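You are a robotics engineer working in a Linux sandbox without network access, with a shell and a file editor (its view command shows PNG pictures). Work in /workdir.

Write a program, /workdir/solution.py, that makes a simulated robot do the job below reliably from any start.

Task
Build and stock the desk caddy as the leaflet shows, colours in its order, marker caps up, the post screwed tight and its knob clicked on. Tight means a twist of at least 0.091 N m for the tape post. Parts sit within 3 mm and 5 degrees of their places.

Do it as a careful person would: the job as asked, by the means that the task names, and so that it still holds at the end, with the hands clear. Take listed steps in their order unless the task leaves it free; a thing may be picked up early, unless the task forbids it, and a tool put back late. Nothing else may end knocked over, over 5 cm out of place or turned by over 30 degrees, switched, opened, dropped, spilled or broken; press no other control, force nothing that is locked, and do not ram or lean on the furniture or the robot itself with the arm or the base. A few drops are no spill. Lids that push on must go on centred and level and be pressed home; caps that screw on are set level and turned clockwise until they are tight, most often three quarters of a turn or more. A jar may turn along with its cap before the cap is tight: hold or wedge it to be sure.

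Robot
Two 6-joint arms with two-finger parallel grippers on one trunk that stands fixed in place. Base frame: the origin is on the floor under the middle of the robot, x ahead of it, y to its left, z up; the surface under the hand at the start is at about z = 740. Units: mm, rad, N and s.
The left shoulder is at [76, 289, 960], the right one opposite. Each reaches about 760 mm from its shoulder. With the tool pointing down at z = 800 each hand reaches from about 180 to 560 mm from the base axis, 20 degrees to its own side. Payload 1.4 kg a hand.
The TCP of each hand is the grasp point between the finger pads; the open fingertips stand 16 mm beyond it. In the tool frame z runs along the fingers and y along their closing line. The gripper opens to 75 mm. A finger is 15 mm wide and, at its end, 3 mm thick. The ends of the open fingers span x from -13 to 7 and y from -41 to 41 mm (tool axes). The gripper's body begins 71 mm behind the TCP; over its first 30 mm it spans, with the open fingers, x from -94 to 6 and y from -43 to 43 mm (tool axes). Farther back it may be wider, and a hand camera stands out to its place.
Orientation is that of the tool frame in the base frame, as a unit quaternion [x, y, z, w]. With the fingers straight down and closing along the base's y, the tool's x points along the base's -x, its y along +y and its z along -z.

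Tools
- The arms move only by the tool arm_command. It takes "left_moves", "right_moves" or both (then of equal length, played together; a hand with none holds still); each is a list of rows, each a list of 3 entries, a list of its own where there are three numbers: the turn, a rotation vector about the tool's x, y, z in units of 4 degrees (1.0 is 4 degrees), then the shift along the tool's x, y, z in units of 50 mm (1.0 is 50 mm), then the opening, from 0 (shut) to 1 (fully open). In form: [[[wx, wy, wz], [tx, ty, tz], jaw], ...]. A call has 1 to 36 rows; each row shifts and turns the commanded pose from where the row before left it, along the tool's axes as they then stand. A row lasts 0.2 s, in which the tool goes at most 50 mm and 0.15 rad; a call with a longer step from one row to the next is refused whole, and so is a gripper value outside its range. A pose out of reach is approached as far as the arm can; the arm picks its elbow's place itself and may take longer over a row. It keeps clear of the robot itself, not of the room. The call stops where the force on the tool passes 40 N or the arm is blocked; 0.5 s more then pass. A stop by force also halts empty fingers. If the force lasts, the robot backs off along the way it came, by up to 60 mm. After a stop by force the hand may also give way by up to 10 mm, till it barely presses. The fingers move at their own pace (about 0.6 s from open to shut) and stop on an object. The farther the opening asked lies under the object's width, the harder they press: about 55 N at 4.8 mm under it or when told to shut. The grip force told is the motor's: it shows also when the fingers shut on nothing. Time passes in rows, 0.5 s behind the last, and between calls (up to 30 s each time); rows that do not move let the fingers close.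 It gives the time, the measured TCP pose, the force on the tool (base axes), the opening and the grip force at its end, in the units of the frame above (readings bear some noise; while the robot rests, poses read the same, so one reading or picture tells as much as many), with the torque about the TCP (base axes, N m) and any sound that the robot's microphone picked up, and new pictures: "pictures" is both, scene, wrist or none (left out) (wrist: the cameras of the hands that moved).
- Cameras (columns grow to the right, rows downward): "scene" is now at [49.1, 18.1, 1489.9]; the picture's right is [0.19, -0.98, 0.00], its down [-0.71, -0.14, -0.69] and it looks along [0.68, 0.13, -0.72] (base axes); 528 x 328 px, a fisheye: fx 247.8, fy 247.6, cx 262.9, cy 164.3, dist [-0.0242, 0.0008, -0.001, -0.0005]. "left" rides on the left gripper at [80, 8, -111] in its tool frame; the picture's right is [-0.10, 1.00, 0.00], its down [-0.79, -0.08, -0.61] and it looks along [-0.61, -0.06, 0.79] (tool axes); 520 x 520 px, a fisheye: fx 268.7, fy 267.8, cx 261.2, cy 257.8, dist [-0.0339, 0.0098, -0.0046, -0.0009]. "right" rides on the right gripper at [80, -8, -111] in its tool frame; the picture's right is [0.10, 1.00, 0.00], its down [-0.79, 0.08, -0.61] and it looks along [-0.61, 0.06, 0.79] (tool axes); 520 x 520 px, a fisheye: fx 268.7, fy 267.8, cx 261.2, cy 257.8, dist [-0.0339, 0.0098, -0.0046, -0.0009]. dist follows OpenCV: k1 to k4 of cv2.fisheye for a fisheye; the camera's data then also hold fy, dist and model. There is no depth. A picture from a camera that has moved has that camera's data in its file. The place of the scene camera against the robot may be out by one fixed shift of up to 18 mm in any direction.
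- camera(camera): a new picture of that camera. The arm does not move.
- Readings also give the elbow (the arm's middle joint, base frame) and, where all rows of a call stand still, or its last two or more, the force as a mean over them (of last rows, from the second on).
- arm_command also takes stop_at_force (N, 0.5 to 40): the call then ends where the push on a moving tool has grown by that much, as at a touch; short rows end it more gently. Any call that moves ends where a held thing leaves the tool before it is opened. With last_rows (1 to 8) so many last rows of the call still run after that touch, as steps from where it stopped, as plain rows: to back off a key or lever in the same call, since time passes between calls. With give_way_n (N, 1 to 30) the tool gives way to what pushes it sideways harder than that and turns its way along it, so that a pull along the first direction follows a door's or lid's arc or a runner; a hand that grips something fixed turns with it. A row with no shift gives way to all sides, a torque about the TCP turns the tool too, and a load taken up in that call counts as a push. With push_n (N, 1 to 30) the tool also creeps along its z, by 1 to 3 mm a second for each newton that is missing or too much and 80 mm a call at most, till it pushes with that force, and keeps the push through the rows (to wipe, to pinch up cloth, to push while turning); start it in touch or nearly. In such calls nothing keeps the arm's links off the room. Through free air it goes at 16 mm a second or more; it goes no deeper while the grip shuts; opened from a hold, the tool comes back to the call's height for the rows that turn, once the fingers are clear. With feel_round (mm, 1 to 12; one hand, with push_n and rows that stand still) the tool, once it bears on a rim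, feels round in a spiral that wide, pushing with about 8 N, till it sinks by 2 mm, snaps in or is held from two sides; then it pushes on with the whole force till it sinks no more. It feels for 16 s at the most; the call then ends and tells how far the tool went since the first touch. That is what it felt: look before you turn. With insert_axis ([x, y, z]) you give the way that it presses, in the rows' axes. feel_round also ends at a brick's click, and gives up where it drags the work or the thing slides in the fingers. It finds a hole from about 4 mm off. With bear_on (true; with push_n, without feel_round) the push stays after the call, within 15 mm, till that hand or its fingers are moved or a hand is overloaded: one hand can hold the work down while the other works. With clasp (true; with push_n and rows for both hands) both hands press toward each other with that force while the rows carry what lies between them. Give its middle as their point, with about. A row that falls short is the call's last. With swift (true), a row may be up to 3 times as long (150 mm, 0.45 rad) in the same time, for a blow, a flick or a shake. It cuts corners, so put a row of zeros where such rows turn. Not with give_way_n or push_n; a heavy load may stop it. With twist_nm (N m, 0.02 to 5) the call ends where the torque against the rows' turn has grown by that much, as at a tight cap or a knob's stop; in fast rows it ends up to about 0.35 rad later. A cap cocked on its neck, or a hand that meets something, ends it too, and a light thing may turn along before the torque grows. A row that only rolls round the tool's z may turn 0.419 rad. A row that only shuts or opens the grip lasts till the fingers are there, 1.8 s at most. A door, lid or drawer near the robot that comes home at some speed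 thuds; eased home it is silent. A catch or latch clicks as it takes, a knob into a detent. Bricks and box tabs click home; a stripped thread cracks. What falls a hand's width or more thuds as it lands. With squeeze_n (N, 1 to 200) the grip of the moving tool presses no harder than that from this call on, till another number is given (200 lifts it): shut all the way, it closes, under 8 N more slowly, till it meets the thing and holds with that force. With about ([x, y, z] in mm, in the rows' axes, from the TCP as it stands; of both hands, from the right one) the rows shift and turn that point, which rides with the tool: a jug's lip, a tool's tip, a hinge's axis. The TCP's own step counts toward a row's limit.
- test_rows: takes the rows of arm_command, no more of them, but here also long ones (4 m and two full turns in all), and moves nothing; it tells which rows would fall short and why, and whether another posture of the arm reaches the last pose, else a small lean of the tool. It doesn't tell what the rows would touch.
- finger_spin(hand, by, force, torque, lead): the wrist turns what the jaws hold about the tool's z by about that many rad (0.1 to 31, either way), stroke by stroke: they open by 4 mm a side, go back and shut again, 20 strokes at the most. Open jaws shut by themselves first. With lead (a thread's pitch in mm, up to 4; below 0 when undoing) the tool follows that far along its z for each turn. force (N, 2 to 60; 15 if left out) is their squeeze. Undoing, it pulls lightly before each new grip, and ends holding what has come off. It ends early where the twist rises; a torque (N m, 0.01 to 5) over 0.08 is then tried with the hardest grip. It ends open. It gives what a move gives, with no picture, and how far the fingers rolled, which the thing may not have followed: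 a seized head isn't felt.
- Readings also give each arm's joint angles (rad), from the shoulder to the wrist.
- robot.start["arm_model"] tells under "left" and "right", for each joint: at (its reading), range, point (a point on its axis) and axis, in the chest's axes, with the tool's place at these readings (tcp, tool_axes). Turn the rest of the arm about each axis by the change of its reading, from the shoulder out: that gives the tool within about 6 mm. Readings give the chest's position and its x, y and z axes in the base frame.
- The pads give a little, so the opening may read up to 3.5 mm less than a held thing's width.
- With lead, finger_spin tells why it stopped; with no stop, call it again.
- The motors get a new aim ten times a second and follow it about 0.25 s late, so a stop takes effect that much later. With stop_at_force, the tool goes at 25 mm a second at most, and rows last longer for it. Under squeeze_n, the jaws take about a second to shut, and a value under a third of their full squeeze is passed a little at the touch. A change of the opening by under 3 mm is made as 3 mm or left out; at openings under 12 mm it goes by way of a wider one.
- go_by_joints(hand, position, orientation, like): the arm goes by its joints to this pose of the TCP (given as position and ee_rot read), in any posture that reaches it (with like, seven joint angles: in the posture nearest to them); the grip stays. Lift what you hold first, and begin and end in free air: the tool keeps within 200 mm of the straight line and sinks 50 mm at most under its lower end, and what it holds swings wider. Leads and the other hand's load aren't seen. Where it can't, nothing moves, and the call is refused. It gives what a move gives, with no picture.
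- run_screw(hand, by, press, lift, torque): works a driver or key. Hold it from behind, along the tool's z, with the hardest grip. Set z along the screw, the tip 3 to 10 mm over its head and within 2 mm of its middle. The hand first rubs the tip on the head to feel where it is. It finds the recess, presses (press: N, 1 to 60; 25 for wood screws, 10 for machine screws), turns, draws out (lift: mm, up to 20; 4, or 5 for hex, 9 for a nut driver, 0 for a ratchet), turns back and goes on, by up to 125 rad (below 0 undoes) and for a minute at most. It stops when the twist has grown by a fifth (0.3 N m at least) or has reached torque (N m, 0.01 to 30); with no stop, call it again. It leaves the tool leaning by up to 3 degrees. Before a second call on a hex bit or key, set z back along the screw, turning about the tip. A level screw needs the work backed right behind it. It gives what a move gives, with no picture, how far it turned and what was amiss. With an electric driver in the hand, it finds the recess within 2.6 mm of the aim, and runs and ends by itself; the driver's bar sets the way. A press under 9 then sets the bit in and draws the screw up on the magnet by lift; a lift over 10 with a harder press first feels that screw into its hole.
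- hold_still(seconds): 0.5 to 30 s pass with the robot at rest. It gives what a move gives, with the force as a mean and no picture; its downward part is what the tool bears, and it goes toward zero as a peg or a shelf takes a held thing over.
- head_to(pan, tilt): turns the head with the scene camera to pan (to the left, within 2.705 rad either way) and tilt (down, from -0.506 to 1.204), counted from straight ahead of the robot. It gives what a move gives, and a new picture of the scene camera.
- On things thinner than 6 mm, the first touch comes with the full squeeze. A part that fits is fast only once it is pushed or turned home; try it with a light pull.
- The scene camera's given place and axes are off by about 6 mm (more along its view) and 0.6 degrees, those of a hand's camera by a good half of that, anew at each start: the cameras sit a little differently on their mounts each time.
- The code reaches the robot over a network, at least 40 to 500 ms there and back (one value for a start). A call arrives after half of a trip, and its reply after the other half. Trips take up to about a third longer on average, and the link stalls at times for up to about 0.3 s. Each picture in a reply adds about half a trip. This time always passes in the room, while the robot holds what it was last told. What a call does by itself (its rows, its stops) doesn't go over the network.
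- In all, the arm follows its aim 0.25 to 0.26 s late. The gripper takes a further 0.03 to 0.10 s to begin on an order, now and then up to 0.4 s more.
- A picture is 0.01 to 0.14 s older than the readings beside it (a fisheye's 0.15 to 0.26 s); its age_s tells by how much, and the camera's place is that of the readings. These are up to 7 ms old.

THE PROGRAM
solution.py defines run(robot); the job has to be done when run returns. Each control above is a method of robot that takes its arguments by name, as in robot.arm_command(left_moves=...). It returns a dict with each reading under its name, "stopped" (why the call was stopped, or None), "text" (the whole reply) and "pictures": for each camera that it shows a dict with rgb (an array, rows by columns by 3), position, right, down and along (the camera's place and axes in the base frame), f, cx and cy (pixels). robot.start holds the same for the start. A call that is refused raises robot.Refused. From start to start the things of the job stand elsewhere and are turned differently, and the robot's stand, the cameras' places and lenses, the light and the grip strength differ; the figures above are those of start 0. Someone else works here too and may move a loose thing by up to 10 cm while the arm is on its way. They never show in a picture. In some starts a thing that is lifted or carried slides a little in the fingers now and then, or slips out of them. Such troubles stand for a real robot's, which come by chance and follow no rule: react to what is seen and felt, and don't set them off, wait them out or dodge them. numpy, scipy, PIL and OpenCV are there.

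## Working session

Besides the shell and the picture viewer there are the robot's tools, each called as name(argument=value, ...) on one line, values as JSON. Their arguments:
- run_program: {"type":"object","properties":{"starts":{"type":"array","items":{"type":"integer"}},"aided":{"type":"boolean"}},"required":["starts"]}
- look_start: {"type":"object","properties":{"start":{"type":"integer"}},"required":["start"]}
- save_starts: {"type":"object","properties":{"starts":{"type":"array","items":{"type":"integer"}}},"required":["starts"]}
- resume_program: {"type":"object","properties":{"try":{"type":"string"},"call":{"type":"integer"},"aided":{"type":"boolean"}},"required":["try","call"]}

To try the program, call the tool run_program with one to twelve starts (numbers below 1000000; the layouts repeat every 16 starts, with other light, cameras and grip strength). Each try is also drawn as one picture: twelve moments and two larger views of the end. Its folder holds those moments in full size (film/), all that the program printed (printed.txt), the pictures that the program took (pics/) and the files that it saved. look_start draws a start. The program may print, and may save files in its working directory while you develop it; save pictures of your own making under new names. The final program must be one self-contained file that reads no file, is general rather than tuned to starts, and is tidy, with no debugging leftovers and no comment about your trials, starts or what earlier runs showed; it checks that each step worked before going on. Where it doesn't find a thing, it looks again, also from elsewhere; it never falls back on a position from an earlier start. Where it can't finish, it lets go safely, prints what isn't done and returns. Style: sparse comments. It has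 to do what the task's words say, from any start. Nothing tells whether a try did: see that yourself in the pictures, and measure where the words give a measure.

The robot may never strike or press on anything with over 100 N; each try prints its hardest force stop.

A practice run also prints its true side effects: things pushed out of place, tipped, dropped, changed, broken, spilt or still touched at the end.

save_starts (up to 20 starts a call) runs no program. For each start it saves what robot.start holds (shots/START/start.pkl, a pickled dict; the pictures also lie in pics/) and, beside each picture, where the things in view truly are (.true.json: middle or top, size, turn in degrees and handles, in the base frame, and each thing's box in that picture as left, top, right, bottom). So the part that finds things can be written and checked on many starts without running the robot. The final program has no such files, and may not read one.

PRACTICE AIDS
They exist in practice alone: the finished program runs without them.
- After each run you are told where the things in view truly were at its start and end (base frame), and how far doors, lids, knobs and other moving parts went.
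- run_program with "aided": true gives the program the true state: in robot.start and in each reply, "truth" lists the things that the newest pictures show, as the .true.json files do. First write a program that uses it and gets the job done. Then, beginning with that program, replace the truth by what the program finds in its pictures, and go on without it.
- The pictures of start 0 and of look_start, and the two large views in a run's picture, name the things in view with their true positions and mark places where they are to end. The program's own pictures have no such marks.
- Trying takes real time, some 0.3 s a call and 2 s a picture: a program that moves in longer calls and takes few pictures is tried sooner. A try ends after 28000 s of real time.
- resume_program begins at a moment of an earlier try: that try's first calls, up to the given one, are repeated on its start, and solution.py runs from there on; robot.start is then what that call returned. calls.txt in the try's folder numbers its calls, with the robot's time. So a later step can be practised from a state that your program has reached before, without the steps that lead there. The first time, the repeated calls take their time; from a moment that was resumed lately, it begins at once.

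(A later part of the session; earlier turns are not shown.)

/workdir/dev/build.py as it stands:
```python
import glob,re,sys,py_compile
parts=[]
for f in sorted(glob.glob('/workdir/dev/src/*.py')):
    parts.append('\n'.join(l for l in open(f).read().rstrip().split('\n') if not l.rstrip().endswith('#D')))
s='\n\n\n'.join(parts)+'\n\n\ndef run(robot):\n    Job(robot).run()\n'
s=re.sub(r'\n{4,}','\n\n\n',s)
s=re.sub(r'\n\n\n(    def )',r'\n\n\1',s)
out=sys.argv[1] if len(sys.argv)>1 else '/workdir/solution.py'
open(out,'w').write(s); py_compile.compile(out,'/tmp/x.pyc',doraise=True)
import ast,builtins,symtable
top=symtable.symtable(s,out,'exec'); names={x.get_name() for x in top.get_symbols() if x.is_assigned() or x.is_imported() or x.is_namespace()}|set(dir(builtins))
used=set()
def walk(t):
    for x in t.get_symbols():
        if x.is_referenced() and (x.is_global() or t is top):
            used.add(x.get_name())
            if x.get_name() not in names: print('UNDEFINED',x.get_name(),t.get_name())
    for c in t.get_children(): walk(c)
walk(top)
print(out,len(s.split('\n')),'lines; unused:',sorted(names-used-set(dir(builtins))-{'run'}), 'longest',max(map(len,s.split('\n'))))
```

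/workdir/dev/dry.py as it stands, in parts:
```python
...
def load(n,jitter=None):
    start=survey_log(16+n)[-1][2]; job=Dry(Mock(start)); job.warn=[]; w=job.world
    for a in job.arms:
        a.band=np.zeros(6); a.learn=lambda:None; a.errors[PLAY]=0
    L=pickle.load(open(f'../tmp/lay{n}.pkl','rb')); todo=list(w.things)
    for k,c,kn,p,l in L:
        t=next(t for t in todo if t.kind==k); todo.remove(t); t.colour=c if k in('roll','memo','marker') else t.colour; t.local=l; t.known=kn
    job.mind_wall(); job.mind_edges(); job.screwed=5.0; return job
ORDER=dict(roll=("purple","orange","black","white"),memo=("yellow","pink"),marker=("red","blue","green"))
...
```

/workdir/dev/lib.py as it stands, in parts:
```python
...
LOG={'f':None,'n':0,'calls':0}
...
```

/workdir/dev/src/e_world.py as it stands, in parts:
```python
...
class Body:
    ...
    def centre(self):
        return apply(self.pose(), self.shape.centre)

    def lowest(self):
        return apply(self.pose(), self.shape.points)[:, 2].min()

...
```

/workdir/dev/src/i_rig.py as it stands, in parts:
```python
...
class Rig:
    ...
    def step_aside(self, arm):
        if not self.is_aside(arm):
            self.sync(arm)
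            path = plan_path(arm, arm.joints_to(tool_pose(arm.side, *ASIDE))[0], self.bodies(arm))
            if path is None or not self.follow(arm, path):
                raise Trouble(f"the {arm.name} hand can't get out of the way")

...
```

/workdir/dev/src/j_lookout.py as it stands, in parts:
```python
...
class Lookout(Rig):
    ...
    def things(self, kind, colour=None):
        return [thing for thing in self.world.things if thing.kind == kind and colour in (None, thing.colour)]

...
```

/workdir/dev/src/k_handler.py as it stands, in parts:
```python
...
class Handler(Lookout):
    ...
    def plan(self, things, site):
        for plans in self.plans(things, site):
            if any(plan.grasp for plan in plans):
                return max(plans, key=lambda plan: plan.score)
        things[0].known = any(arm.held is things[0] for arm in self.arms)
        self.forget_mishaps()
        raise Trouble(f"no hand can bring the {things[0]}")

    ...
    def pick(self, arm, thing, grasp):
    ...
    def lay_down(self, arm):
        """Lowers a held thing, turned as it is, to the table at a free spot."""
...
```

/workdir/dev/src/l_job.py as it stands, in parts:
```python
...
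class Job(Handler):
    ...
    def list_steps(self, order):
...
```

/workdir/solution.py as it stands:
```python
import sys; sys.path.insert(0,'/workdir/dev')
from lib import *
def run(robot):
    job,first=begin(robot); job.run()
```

run_program(starts=[231,247,257,228])

```text
start 231: the program ran to its end; ended at 1582 s after 819 calls; force stops 0; side effects: none; picture: runs/048_start231/film.png
truly, at the start (base frame, mm): caddy base middle [544.0, -81.0, 753.0], turned -87.0 degrees; long caddy wall middle [367.0, 44.0, 772.0], turned -98.0 degrees; long caddy wall middle [409.0, 38.0, 772.0], turned -98.0 degrees; caddy cross wall middle [549.0, 266.0, 777.0], turned -3.0 degrees; caddy cross wall middle [547.0, 228.0, 777.0], turned -3.0 degrees; caddy cross wall middle [545.0, 190.0, 777.0], turned -3.0 degrees; caddy cross wall middle [544.0, 152.0, 777.0], turned -3.0 degrees; marker plate middle [647.0, 325.0, 748.0], turned 90.0 degrees; red felt marker middle [551.0, -367.0, 805.0], turned -78.0 degrees; blue felt marker middle [532.0, -277.0, 805.0], turned -78.0 degrees; green felt marker middle [542.0, -322.0, 805.0], turned -78.0 degrees; yellow memo block middle [455.0, 193.0, 779.0], turned 136.0 degrees; pink memo block middle [305.0, 233.0, 779.0], turned -168.0 degrees; purple tape roll middle [313.0, -372.0, 747.0], turned 59.0 degrees; orange tape roll middle [426.0, -177.0, 747.0], turned -135.0 degrees; black tape roll middle [355.0, -293.0, 747.0], turned 63.0 degrees
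truly, at the end (base frame, mm): caddy base middle [548.0, -81.0, 753.0], turned -88.0 degrees; long caddy wall middle [521.0, -45.0, 775.0], turned -88.0 degrees; long caddy wall middle [572.0, -43.0, 776.0], turned -88.0 degrees; caddy cross wall middle [544.0, 38.0, 787.0], turned 2.0 degrees; caddy cross wall middle [545.0, 9.0, 787.0], turned 2.0 degrees; caddy cross wall middle [546.0, -20.0, 787.0], turned 2.0 degrees; caddy cross wall middle [549.0, -125.0, 787.0], turned -178.0 degrees; marker plate middle [549.0, -73.0, 806.0], turned 92.0 degrees; red felt marker middle [547.0, -40.0, 815.0], turned 31.0 degrees; blue felt marker middle [549.0, -73.0, 816.0], turned -13.0 degrees; green felt marker middle [550.0, -104.0, 815.0], turned -12.0 degrees; yellow memo block middle [543.0, 22.0, 793.0], turned 91.0 degrees; pink memo block middle [544.0, -7.0, 793.0], turned 92.0 degrees; purple tape roll middle [550.0, -188.0, 761.0], turned -15.0 degrees; orange tape roll middle [552.0, -188.0, 776.0], turned -179.0 degrees; black tape roll middle [550.0, -188.0, 791.0], turned -174.0 degrees
The caddy is built and stocked.

start 247: the program ran to its end; ended at 1693 s after 901 calls; force stops 0; side effects: none; picture: runs/048_start247/film.png
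truly, at the start (base frame, mm): caddy base middle [544.0, -81.0, 753.0], turned -87.0 degrees; long caddy wall middle [367.0, 44.0, 772.0], turned -98.0 degrees; long caddy wall middle [409.0, 38.0, 772.0], turned -98.0 degrees; caddy cross wall middle [549.0, 266.0, 777.0], turned -3.0 degrees; caddy cross wall middle [547.0, 228.0, 777.0], turned -3.0 degrees; caddy cross wall middle [545.0, 190.0, 777.0], turned -3.0 degrees; caddy cross wall middle [544.0, 152.0, 777.0], turned -3.0 degrees; marker plate middle [647.0, 325.0, 748.0], turned 90.0 degrees; red felt marker middle [551.0, -367.0, 805.0], turned -78.0 degrees; blue felt marker middle [532.0, -277.0, 805.0], turned -78.0 degrees; green felt marker middle [542.0, -322.0, 805.0], turned -78.0 degrees; yellow memo block middle [455.0, 193.0, 779.0], turned 136.0 degrees; pink memo block middle [305.0, 233.0, 779.0], turned -168.0 degrees; purple tape roll middle [313.0, -372.0, 747.0], turned 59.0 degrees; orange tape roll middle [426.0, -177.0, 747.0], turned -135.0 degrees; black tape roll middle [355.0, -293.0, 747.0], turned 63.0 degrees
truly, at the end (base frame, mm): caddy base middle [542.0, -82.0, 753.0], turned -87.0 degrees; long caddy wall middle [516.0, -45.0, 775.0], turned -87.0 degrees; long caddy wall middle [566.0, -43.0, 776.0], turned -87.0 degrees; caddy cross wall middle [545.0, -126.0, 787.0], turned -177.0 degrees; caddy cross wall middle [540.0, -21.0, 787.0], turned 3.0 degrees; caddy cross wall middle [538.0, 9.0, 787.0], turned 3.0 degrees; caddy cross wall middle [537.0, 37.0, 787.0], turned 3.0 degrees; marker plate middle [544.0, -74.0, 806.0], turned 93.0 degrees; red felt marker middle [542.0, -42.0, 816.0], turned -11.0 degrees; blue felt marker middle [544.0, -73.0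, 816.0], turned -27.0 degrees; green felt marker middle [545.0, -105.0, 815.0], turned -12.0 degrees; yellow memo block middle [536.0, 23.0, 793.0], turned 93.0 degrees; pink memo block middle [538.0, -7.0, 793.0], turned 93.0 degrees; purple tape roll middle [547.0, -187.0, 761.0], turned -14.0 degrees; orange tape roll middle [548.0, -188.0, 776.0], turned -176.0 degrees; black tape roll middle [547.0, -188.0, 791.0], turned -175.0 degrees
The caddy is built and stocked.

start 257: the program ran to its end; ended at 1388 s after 785 calls; force stops 0; side effects: none; picture: runs/048_start257/film.png
truly, at the start (base frame, mm): caddy base middle [481.0, 1.0, 753.0], turned -80.0 degrees; long caddy wall middle [297.0, -19.0, 772.0], turned -94.0 degrees; long caddy wall middle [339.0, -22.0, 772.0], turned -94.0 degrees; caddy cross wall middle [566.0, 337.0, 777.0], turned -3.0 degrees; caddy cross wall middle [564.0, 299.0, 777.0], turned -3.0 degrees; caddy cross wall middle [562.0, 261.0, 777.0], turned -3.0 degrees; caddy cross wall middle [560.0, 224.0, 777.0], turned -3.0 degrees; marker plate middle [412.0, 301.0, 748.0], turned -134.0 degrees; red felt marker middle [580.0, -332.0, 805.0], turned -83.0 degrees; blue felt marker middle [569.0, -241.0, 805.0], turned -83.0 degrees; green felt marker middle [574.0, -287.0, 805.0], turned -83.0 degrees; yellow memo block middle [359.0, 166.0, 779.0], turned 26.0 degrees; pink memo block middle [533.0, 424.0, 779.0], turned -16.0 degrees; purple tape roll middle [317.0, -311.0, 747.0], turned 131.0 degrees; orange tape roll middle [372.0, -419.0, 747.0], turned 98.0 degrees; black tape roll middle [410.0, -351.0, 747.0], turned -91.0 degrees
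truly, at the end (base frame, mm): caddy base middle [474.0, -4.0, 753.0], turned -83.0 degrees; long caddy wall middle [445.0, 31.0, 776.0], turned -83.0 degrees; long caddy wall middle [494.0, 37.0, 775.0], turned -83.0 degrees; caddy cross wall middle [460.0, 114.0, 787.0], turned 7.0 degrees; caddy cross wall middle [463.0, 86.0, 787.0], turned 7.0 degrees; caddy cross wall middle [466.0, 57.0, 787.0], turned 7.0 degrees; caddy cross wall middle [479.0, -47.0, 787.0], turned 7.0 degrees; marker plate middle [473.0, 5.0, 806.0], turned 96.0 degrees; red felt marker middle [469.0, 37.0, 815.0], turned -8.0 degrees; blue felt marker middle [473.0, 5.0, 815.0], turned -23.0 degrees; green felt marker middle [477.0, -27.0, 815.0], turned -23.0 degrees; yellow memo block middle [461.0, 100.0, 793.0], turned -83.0 degrees; pink memo block middle [464.0, 72.0, 793.0], turned -83.0 degrees; purple tape roll middle [486.0, -110.0, 761.0], turned 63.0 degrees; orange tape roll middle [486.0, -109.0, 776.0], turned 16.0 degrees; black tape roll middle [486.0, -109.0, 791.0], turned -180.0 degrees
The caddy is built and stocked.

start 228: the program ran to its end; ended at 1684 s after 815 calls; force stops 0; side effects: none; picture: runs/048_start228/film.png
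truly, at the start (base frame, mm): caddy base middle [473.0, 23.0, 753.0], turned -76.0 degrees; long caddy wall middle [305.0, 50.0, 772.0], turned -84.0 degrees; long caddy wall middle [346.0, 55.0, 772.0], turned -84.0 degrees; caddy cross wall middle [499.0, 388.0, 777.0], turned 4.0 degrees; caddy cross wall middle [502.0, 350.0, 777.0], turned 4.0 degrees; caddy cross wall middle [505.0, 312.0, 777.0], turned 4.0 degrees; caddy cross wall middle [507.0, 275.0, 777.0], turned 4.0 degrees; marker plate middle [329.0, 331.0, 748.0], turned -155.0 degrees; red felt marker middle [499.0, -262.0, 805.0], turned -97.0 degrees; blue felt marker middle [511.0, -171.0, 805.0], turned -97.0 degrees; green felt marker middle [505.0, -216.0, 805.0], turned -97.0 degrees; yellow memo block middle [600.0, 333.0, 779.0], turned 58.0 degrees; pink memo block middle [323.0, 201.0, 779.0], turned 88.0 degrees; purple tape roll middle [724.0, -217.0, 747.0], turned 99.0 degrees; orange tape roll middle [375.0, -244.0, 747.0], turned -53.0 degrees; black tape roll middle [275.0, -138.0, 747.0], turned -121.0 degrees
truly, at the end (base frame, mm): caddy base middle [470.0, 21.0, 753.0], turned -77.0 degrees; long caddy wall middle [437.0, 52.0, 775.0], turned -77.0 degrees; long caddy wall middle [486.0, 64.0, 775.0], turned -77.0 degrees; caddy cross wall middle [480.0, -22.0, 787.0], turned 13.0 degrees; caddy cross wall middle [456.0, 81.0, 787.0], turned 13.0 degrees; caddy cross wall middle [449.0, 109.0, 787.0], turned 13.0 degrees; caddy cross wall middle [442.0, 137.0, 787.0], turned 13.0 degrees; marker plate middle [468.0, 30.0, 806.0], turned 103.0 degrees; red felt marker middle [461.0, 61.0, 816.0], turned -138.0 degrees; blue felt marker middle [468.0, 31.0, 815.0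], turned -152.0 degrees; green felt marker middle [475.0, 0.0, 815.0], turned -152.0 degrees; yellow memo block middle [444.0, 124.0, 793.0], turned -77.0 degrees; pink memo block middle [451.0, 95.0, 793.0], turned 103.0 degrees; purple tape roll middle [494.0, -82.0, 761.0], turned 111.0 degrees; orange tape roll middle [495.0, -82.0, 776.0], turned -41.0 degrees; black tape roll middle [494.0, -82.0, 791.0], turned -31.0 degrees
The caddy is built and stocked.
```

```bash
cd /workdir/dev; cat tr.sh; bash tr.sh 048; for s in 231 247; do grep -a -A28 "plan plate" ../runs/048_start$s/*.txt | cut -d: -f2- | cut -c1-170 | grep -a "plan\|entry\|ready\|seen\|released" | head -24; done
```

```text
for d in /workdir/runs/$(printf %03d $1)_*; do echo == $(basename $d) $(stat -c %y $d/log.txt | cut -c12-19); grep -E "TROUBLE|STOPPED|SHORT|doubts \[.+\]|find again|seek|check |ODD|Error" $d/log.txt | grep -v "'snap'}" | cut -c1-${3:-130} | awk '{k=$0; sub(/^\[[0-9]+\]/,"",k); if (k!=p) print; p=k}' | head -${2:-12}; done
== 004_start6
[213] plan plate left -1.73 lean 20.00 (2.4 0.0 22.6) (405.0 280.0 740.0) 
../runs/048_start231/log.txt-[230]   ready (1.1 0.7 -1.1 0.0 -0.3 0.2)
../runs/048_start231/log.txt-[235]   released (1.4 -0.2 -0.1 0.0 0.0 -0.2)
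[235] plan plate left -0.34 lean 45.00 (-19.9 0.0 20.9) None 
../runs/048_start231/log.txt-[250]   ready (-2.0 -1.7 -4.2 -0.3 0.5 0.1)
../runs/048_start231/log.txt-[251]   entry 21.30 (-1.7 -1.8 7.0) (9.8 -5.6 -0.6)
../runs/048_start231/log.txt-[252]   entry 6.30 (0.1 1.4 -0.6) (0.6 -0.3 1.8)
../runs/048_start231/log.txt-[254]   seen (1.3 0.3 -0.4 0.2 0.1 -0.0) force (-6.9 4.2 0.2)
../runs/048_start231/log.txt-[258]   released (1.0 0.8 -0.7 -0.1 -0.1 -0.3)
../runs/048_start231/log.txt-[259] plan post right 1.77 lean 50.00 (5.4 0.0 56.5) (495.0 -440.0 740.0) 
[252] plan plate left -1.93 lean 20.00 (2.4 0.0 22.6) (405.0 280.0 740.0) 
../runs/048_start247/log.txt-[271]   ready (0.3 0.2 -1.8 0.3 0.1 -0.1)
../runs/048_start247/log.txt-[276]   released (0.2 -0.0 -0.1 -0.0 -0.0 -0.3)
[276] plan plate left 1.14 lean 10.00 (-1.2 0.0 22.9) (405.0 280.0 740.0) 
../runs/048_start247/log.txt-[291]   ready (-1.0 0.1 -0.8 0.0 0.3 -0.3)
../runs/048_start247/log.txt-[296]   released (1.1 0.9 -0.1 -0.0 0.0 0.2)
[296] plan plate left -0.12 lean 45.00 (-19.9 0.0 20.9) None 
../runs/048_start247/log.txt-[312]   ready (-0.5 -1.8 -1.0 -0.2 0.4 0.2)
../runs/048_start247/log.txt-[313]   entry 21.30 (2.1 1.2 19.1) (-5.0 2.4 0.2)
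../runs/048_start247/log.txt-[314]   entry 21.30 (-1.6 0.6 15.0) (8.4 -4.6 0.3)
../runs/048_start247/log.txt-[316]   entry 6.30 (0.7 1.8 1.1) (-5.8 3.8 1.4)
../runs/048_start247/log.txt-[318]   seen (0.0 1.7 -0.6 0.2 -0.6 0.1) force (-0.2 -0.6 2.0)
../runs/048_start247/log.txt-[322]   released (-0.2 -0.1 -1.7 0.1 -0.6 0.0)
../runs/048_start247/log.txt-[323] plan post right 1.83 lean 50.00 (5.4 0.0 56.5) (510.0 -440.0 740.0) tr.sh: line 1: printf: 048: invalid octal number
stat: cannot statx '/workdir/runs/004_start6/log.txt': No such file or directory
grep: /workdir/runs/004_start6/log.txt: No such file or directory
```

```bash
cd /workdir/dev; bash tr.sh 48; for s in 231 247 257 228; do grep -a "errors\|twists" ../runs/048_start$s/log.txt | tail -3 | cut -c1-330; done
```

```text
== 048_start228 05:39:29
[80] TROUBLE the long wall is not down in its groove
[520] TROUBLE no free way for the right hand
== 048_start231 05:38:11
[642] TROUBLE the white roll does not sit right
== 048_start247 05:39:43
[145] TROUBLE the cross wall does not go in
[328] TROUBLE the post is not where it was
[343] find again post (0.3) (0.0 0.6 -0.8 608.4 -0.0 0.8 0.6 -462.9 1.0 0.0 0.0 753.2)
== 048_start257 05:34:26
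[530]   twists (7.0 9.0 14.0 20.0 21.0 24.0 34.0) aside (-0.2 0.7 0.0) force (1.1 -1.6 12.8)
[539]   twists (87.0) aside (-0.6 0.8 0.0) force (1.3 -3.3 13.5)
[815] errors (1.0 0.1) (0.7 0.4) (0.4 0.5) (0.4 0.4) (0.4 0.5) (0.3 0.3) (0.6 0.6) (5.1 0.6) (0.7 0.5) (1.2 0.5) (0.4 0.6) (0.4 0.3) (0.4 0.6) (1.0 0.6) (1.3 0.7) (1.7 0.2) (1.8 0.3) (2.0 0.4)
[615]   twists (9.0 6.0 13.0 16.0 19.0 26.0 58.0) aside (-0.6 0.3 0.0) force (4.0 -1.2 13.8)
[624]   twists (41.0) aside (-0.7 0.1 0.0) force (3.8 0.1 12.3)
[897] errors (1.1 0.1) (1.2 0.4) (0.5 0.4) (0.6 0.4) (0.5 0.3) (0.8 0.2) (0.8 0.4) (5.2 0.4) (1.0 0.1) (0.9 0.6) (0.7 0.8) (1.0 0.6) (0.8 0.5) (1.0 1.2) (1.4 0.9) (0.9 0.4) (1.5 0.3) (2.1 0.3)
[504]   twists (3.0 16.0 14.0 20.0 23.0 24.0 24.0 38.0) aside (-0.8 -0.4 0.0) force (-1.6 -1.5 11.0)
[513]   twists (44.0) aside (-0.7 0.3 0.0) force (-1.3 -0.5 11.6)
[781] errors (0.9 0.5) (0.5 0.2) (0.6 0.2) (0.6 0.3) (0.7 0.3) (0.5 0.3) (0.8 0.2) (5.1 0.7) (0.8 0.3) (0.7 0.6) (1.2 0.5) (1.0 0.7) (0.2 0.7) (0.7 1.2) (0.9 0.9) (1.8 0.4) (1.7 0.5) (1.7 0.1)
[504]   twists (4.0 8.0 15.0 16.0 21.0 22.0 31.0) aside (-0.4 -0.7 0.0) force (-0.7 0.0 11.7)
[513]   twists (53.0) aside (-0.8 -0.2 0.0) force (-5.0 -4.4 14.8)
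[811] errors (0.8 0.3) (0.5 0.3) (0.5 0.2) (0.5 0.2) (0.6 0.2) (0.7 0.3) (1.1 0.2) (5.1 0.7) (0.6 0.5) (1.0 0.5) (0.3 1.3) (0.7 0.5) (0.2 0.4) (1.6 0.6) (1.1 0.7) (2.0 0.3) (1.5 0.2) (1.4 0.2)
```

```bash
cd /workdir/runs; grep -a -n -B12 -A14 "TROUBLE no free way" 048_start228/log.txt | cut -c1-190; echo; grep -a -B16 -A16 "TROUBLE the white roll" 048_start231/log.txt | cut -c1-190
```

```text
265-[495]    settle (0.2 -0.0 0.2)
266-[496]   width 25.60 grip 57.10
267-[504]   twists (4.0 8.0 15.0 16.0 21.0 22.0 31.0) aside (-0.4 -0.7 0.0) force (-0.7 0.0 11.7)
268-[508]   sight base <e0.94 c0.09 s0.35 n241>
269-[508]   post (105.4 -0.0 11.3) base (479.1 21.0 738.9) dragged 0.10 screwed 1085.00
270-[510]    settle (-0.1 -0.3 -0.2)
271-[511]   width 25.30 grip 56.80
272-[513]   twists (53.0) aside (-0.8 -0.2 0.0) force (-5.0 -4.4 14.8)
273-[517]   sight base <e0.92 c0.15 s0.35 n245>
274-[517]   post (105.4 0.0 11.2) base (479.1 20.7 738.9) dragged 0.12 screwed 1090.00
275-[518] === checkpoint 8
276-[519] plan purple roll right -0.79 lean 45.00 (-4.9 0.0 18.4) (390.0 -140.0 740.0) 
277:[520] TROUBLE no free way for the right hand
278-[523] plan purple roll right -0.79 lean 45.00 (-4.9 0.0 18.4) (390.0 -140.0 740.0) 
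279-[527]   sight purple roll <e0.95 c0.81 s1.00 n146>
280-[529]   sight purple roll <e0.38 c0.46 s1.00 n146>
281-[530]    settle (1.7 1.8 4.8)
282-[531]    settle (-0.4 0.6 -1.0)
283-[531]   at grasp (0.9 0.6 0.5 0.0 -0.1 -0.1)
284-[532]   width 41.30 grip 10.60
285-[534]   held <e0.70 c0.87 s0.82 n119> width 41.30 (-1.9 -0.1 -0.9 0.1 -0.1 -0.0)
286-[538]   approach <e0.77 c0.56 s0.82 n119> (0.4 1.4 11.8 -0.0 -1.0 0.1) grip (-1.9 0.1 -1.1 -0.1 -1.1 0.1)
287-[540]   approach <e0.83 c0.55 s0.82 n120> (-1.4 -1.1 -2.6 -0.1 0.6 0.1) grip (-1.9 0.1 -1.1 -0.1 -0.8 0.1)
288-[541]   ready (1.1 0.1 1.1 0.2 -0.2 -0.1)
289-[542]   stage -3.50 (2.7 2.0 -0.4) (-2.2 -2.3 5.1)
290-[542]   down (2.7 2.0 -0.4 0.4 -0.7 -0.1) force (-2.2 -2.3 5.1)
291-[546]   sight purple roll <e0.93 c0.76 s1.00 n146>

[625]   sight white roll <e0.97 c0.91 s1.00 n140>
[626]    settle (0.4 -0.9 0.1)
[626]   at grasp (-0.4 -0.9 -0.1 -0.1 -0.2 0.1)
[627]   width 41.20 grip 9.50
[629]   held <e0.87 c0.66 s0.84 n118> width 41.20 (0.3 -0.0 -2.3 0.0 -0.1 0.0)
[632]   sight base <e0.87 c0.35 s0.34 n225>
[632]   approach <e0.88 c0.40 s0.84 n118> (-2.4 -0.8 17.7 0.4 -0.1 -0.0) grip (0.5 -0.1 -2.6 0.2 0.4 0.0)
[634]   sight base <e0.90 c0.36 s0.33 n223>
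[634]   approach <e0.83 c0.37 s0.83 n117> (-1.2 0.1 1.9 0.1 0.2 0.2) grip (0.5 -0.1 -2.6 0.3 0.2 0.0)
[635]   ready (0.1 -0.5 0.2 -0.1 0.0 -0.1)
[636]   entry 20.20 (-0.7 1.6 12.9) (-3.8 -3.0 0.6)
[637]   stage -3.50 (-0.4 0.4 2.0) (-4.0 -1.2 2.5)
[637]   down (-0.4 0.4 2.0 0.3 0.1 -0.2) force (-4.0 -1.2 2.5)
[638]   seen (0.5 0.6 3.6 -0.0 0.8 -0.4) force (-2.0 -0.7 3.0)
[642]   sight white roll <e0.88 c0.35 s0.83 n117>
[642]   released (-0.9 0.1 2.9 -0.1 -0.7 -0.0)
[642] TROUBLE the white roll does not sit right
[645] === checkpoint 12
[646] plan knob right 1.95 lean 10.00 (1.2 0.0 17.9) None 
[649]   sight knob <e0.71 c0.88 s0.95 n127>
[651]   sight knob <e0.70 c0.91 s0.96 n132>
[652]    settle (-2.2 1.7 -1.1)
[653]    settle (1.4 0.1 0.1)
[653]   at grasp (-1.3 -0.3 -0.3 0.2 -0.2 0.1)
[654]   width 36.80 grip 50.50
[656]   held <e0.87 c0.92 s0.82 n113> width 36.80 (2.3 -0.1 -0.2 0.2 0.9 0.0)
[659]   sight base <e0.96 c0.32 s0.37 n247>
[659]   approach <e0.85 c0.72 s0.82 n113> (-0.9 -1.1 16.7 0.2 -1.4 0.4) grip (3.3 -0.2 -1.7 0.1 2.4 -0.1)
[661]   sight base <e0.91 c0.34 s0.37 n244>
[661]   approach <e0.83 c0.71 s0.85 n117> (0.9 0.5 -2.1 -0.1 0.1 -0.0) grip (3.3 -0.1 -1.8 -0.0 2.1 -0.1)
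[662]   ready (0.3 0.1 -0.1 0.1 0.2 -0.0)
[663]   entry 10.50 (1.7 2.3 4.2) (0.3 -1.1 3.5)
[664]   stage 2.00 (0.7 1.4 4.2) (4.6 1.4 3.5)
```

View /workdir/runs/048_start231/film.png

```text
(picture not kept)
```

```bash
cd /workdir; python dev/build.py; cp solution.py dev/old/solution_049.py; rm -rf dev/old/src_049; cp -r dev/src dev/old/src_049; wc solution.py; grep -n "open(\|pickle\|note(\|checkpoint\|#D\|sys\.\|import " solution.py; python -m pyflakes solution.py 2>&1 | head; grep -n "#" solution.py | cut -c1-200; awk 'length>165' solution.py | wc -l; sed -n 1,40p solution.py; tail -8 solution.py
```

```text
UNDEFINED self top
/workdir/solution.py 2532 lines; unused: [] longest 161
  2531  16144 131875 solution.py
2:from collections import namedtuple
3:from contextlib import suppress
4:from copy import copy
5:from functools import cache, cached_property
6:from itertools import permutations, product
8:import cv2
9:import numpy as np
10:from scipy.linalg import block_diag
11:from scipy.spatial import ConvexHull, cKDTree
12:from scipy.spatial.transform import Rotation
python3.13: No module named pyflakes
14:# ---------------------------------------------------------------- geometry
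275:# ---------------------------------------------------------------- parts
286:# Where the leaflet's panels draw the parts of a kind, in the order of their places on the caddy.
454:# ---------------------------------------------------------------- arm geometry
522:# ---------------------------------------------------------------- pictures
524:# Each colour from its palest to its deepest tint, as log(red / green) and log(blue / green), and its log brightness.
656:# ---------------------------------------------------------------- the estimate of all poses
665:REACHES = (3.5, 2.5, 2, 2)  # how many pixels away edges are sought, round by round
666:ENOUGH_SPOTS = 12  # with fewer spots in view, colour gets less say against the edges
667:SWELL = 0.25  # by how many pixels a whole outline may look too fat or too thin
957:# ---------------------------------------------------------------- the arms
1106:# ---------------------------------------------------------------- finding things
1338:# ---------------------------------------------------------------- clearance, paths and grasps
1647:# ---------------------------------------------------------------- the robot
1796:# ---------------------------------------------------------------- keeping track of things
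2005:# ---------------------------------------------------------------- taking, carrying and setting down
2321:# ---------------------------------------------------------------- the job
2434:        # The camera sees the wall edge-on and tells its height poorly, so the corner feels for the base beside the groove.
0
"""Builds and stocks the desk caddy. Units: mm, rad, N."""
from collections import namedtuple
from contextlib import suppress
from copy import copy
from functools import cache, cached_property
from itertools import permutations, product

import cv2
import numpy as np
from scipy.linalg import block_diag
from scipy.spatial import ConvexHull, cKDTree
from scipy.spatial.transform import Rotation

# ---------------------------------------------------------------- geometry

X, Y, Z = np.eye(3)
DEG = np.pi / 180


def rot(axis, angle):
    return cv2.Rodrigues(np.asarray(axis, float) * angle)[0]


def rotvec(R):
    return Rotation.from_matrix(R).as_rotvec()


def frame(p=(0, 0, 0), R=None):
    T = np.eye(4)
    T[:3, 3] = p
    if R is not None:
        T[:3, :3] = R
    return T


def flat(x, y, z, yaw=0.0):
    return frame((x, y, z), rot(Z, yaw))


def inverse(T):
        steps.append(Step("knob", None, at(STUD_X, 0, POST_Z + POST_LENGTH, (10.5, "xy")), self.click_on))
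        for colour, a, b in zip(order["memo"], SLOTS, SLOTS[1:]):
            steps.append(Step("memo", colour, at(GROOVE_X + (a + b) / 2, 0, BASE_TOP, (65.8, "x"), (50.8, "y")), self.let_slide, 16.0))
        return steps + [Step("marker", colour, at(PLATE_X + x, 0, BASE_TOP, (60.5, "xy")), self.straight_in) for colour, x in zip(order["marker"], HOLES)]


def run(robot):
    Job(robot).run()
```

```bash
cd /workdir/dev; cat > _t.py <<'EOF'
from dry import *
for n in (1,7,10):
  for kind in ('long wall','cross wall','plate','post','roll','knob','memo','marker'):
    job=load(n); LOG['f']=None
    for arm in job.arms: job.step_aside(arm)
    job.steps=job.list_steps(ORDER); job.attempt=0
    step=next(s for s in job.steps if s.kind==kind)
    t0=time.time()
    try:
        p=job.plan(job.things(kind,step.colour),step.site); job.pick(p.arm,p.thing,p.grasp); job.lay_down(p.arm)
        print(n,kind,p.thing.centre(),'low %.1f'%p.thing.lowest(),np.round(job.table).ravel(),'%.0fs'%(time.time()-t0))
    except Trouble as e: print(n,kind,'TROUBLE',e)
EOF
OMP_NUM_THREADS=1 python _t.py
```

```text
1 long wall [302.87 414.81 770.45] low 742.0 [ 303. -412.  719.  415.] 1s
1 cross wall [315.   400.   774.84] low 742.0 [ 303. -412.  719.  415.] 0s
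1 plate [375.   360.   750.01] low 742.0 [ 303. -412.  719.  415.] 0s
1 post [ 390.  -180.   755.2] low 742.0 [ 303. -412.  719.  415.] 9s
1 roll [ 390.  -180.   749.5] low 742.0 [ 303. -412.  719.  415.] 0s
1 knob [ 405.  -240.   751.8] low 742.0 [ 303. -412.  719.  415.] 0s
1 memo [330.  180.  780.9] low 742.0 [ 303. -412.  719.  415.] 0s
1 marker [ 390.   -180.    803.16] low 742.0 [ 303. -412.  719.  415.] 0s
7 long wall [390.   300.   770.51] low 742.0 [ 305. -473.  707.  324.] 1s
7 cross wall [390.   300.   774.86] low 742.0 [ 305. -473.  707.  324.] 0s
7 plate [390.   300.   753.73] low 742.0 [ 305. -473.  707.  324.] 3s
7 post [ 420.  -380.   755.2] low 742.0 [ 305. -473.  707.  324.] 13s
7 roll [ 360.  -400.   749.5] low 742.0 [ 305. -473.  707.  324.] 0s
7 knob [ 420.  -380.   751.8] low 742.0 [ 305. -473.  707.  324.] 0s
7 memo [390.  300.  780.9] low 742.0 [ 305. -473.  707.  324.] 0s
7 marker [ 420.   -380.    803.15] low 742.0 [ 305. -473.  707.  324.] 0s
10 long wall TROUBLE there is no place for the long wall
10 cross wall [360. 260. 775.] low 742.0 [ 206. -346.  619.  405.] 0s
10 plate [330.   300.   750.02] low 742.0 [ 206. -346.  619.  405.] 0s
10 post [ 270.  -320.   755.2] low 742.0 [ 206. -346.  619.  405.] 11s
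10 roll [ 345.  -180.   749.5] low 742.0 [ 206. -346.  619.  405.] 1s
10 knob [360.  260.  751.8] low 742.0 [ 206. -346.  619.  405.] 1s
10 memo [ 375.  -160.   780.9] low 742.0 [ 206. -346.  619.  405.] 1s
10 marker TROUBLE there is no place for the red marker
```

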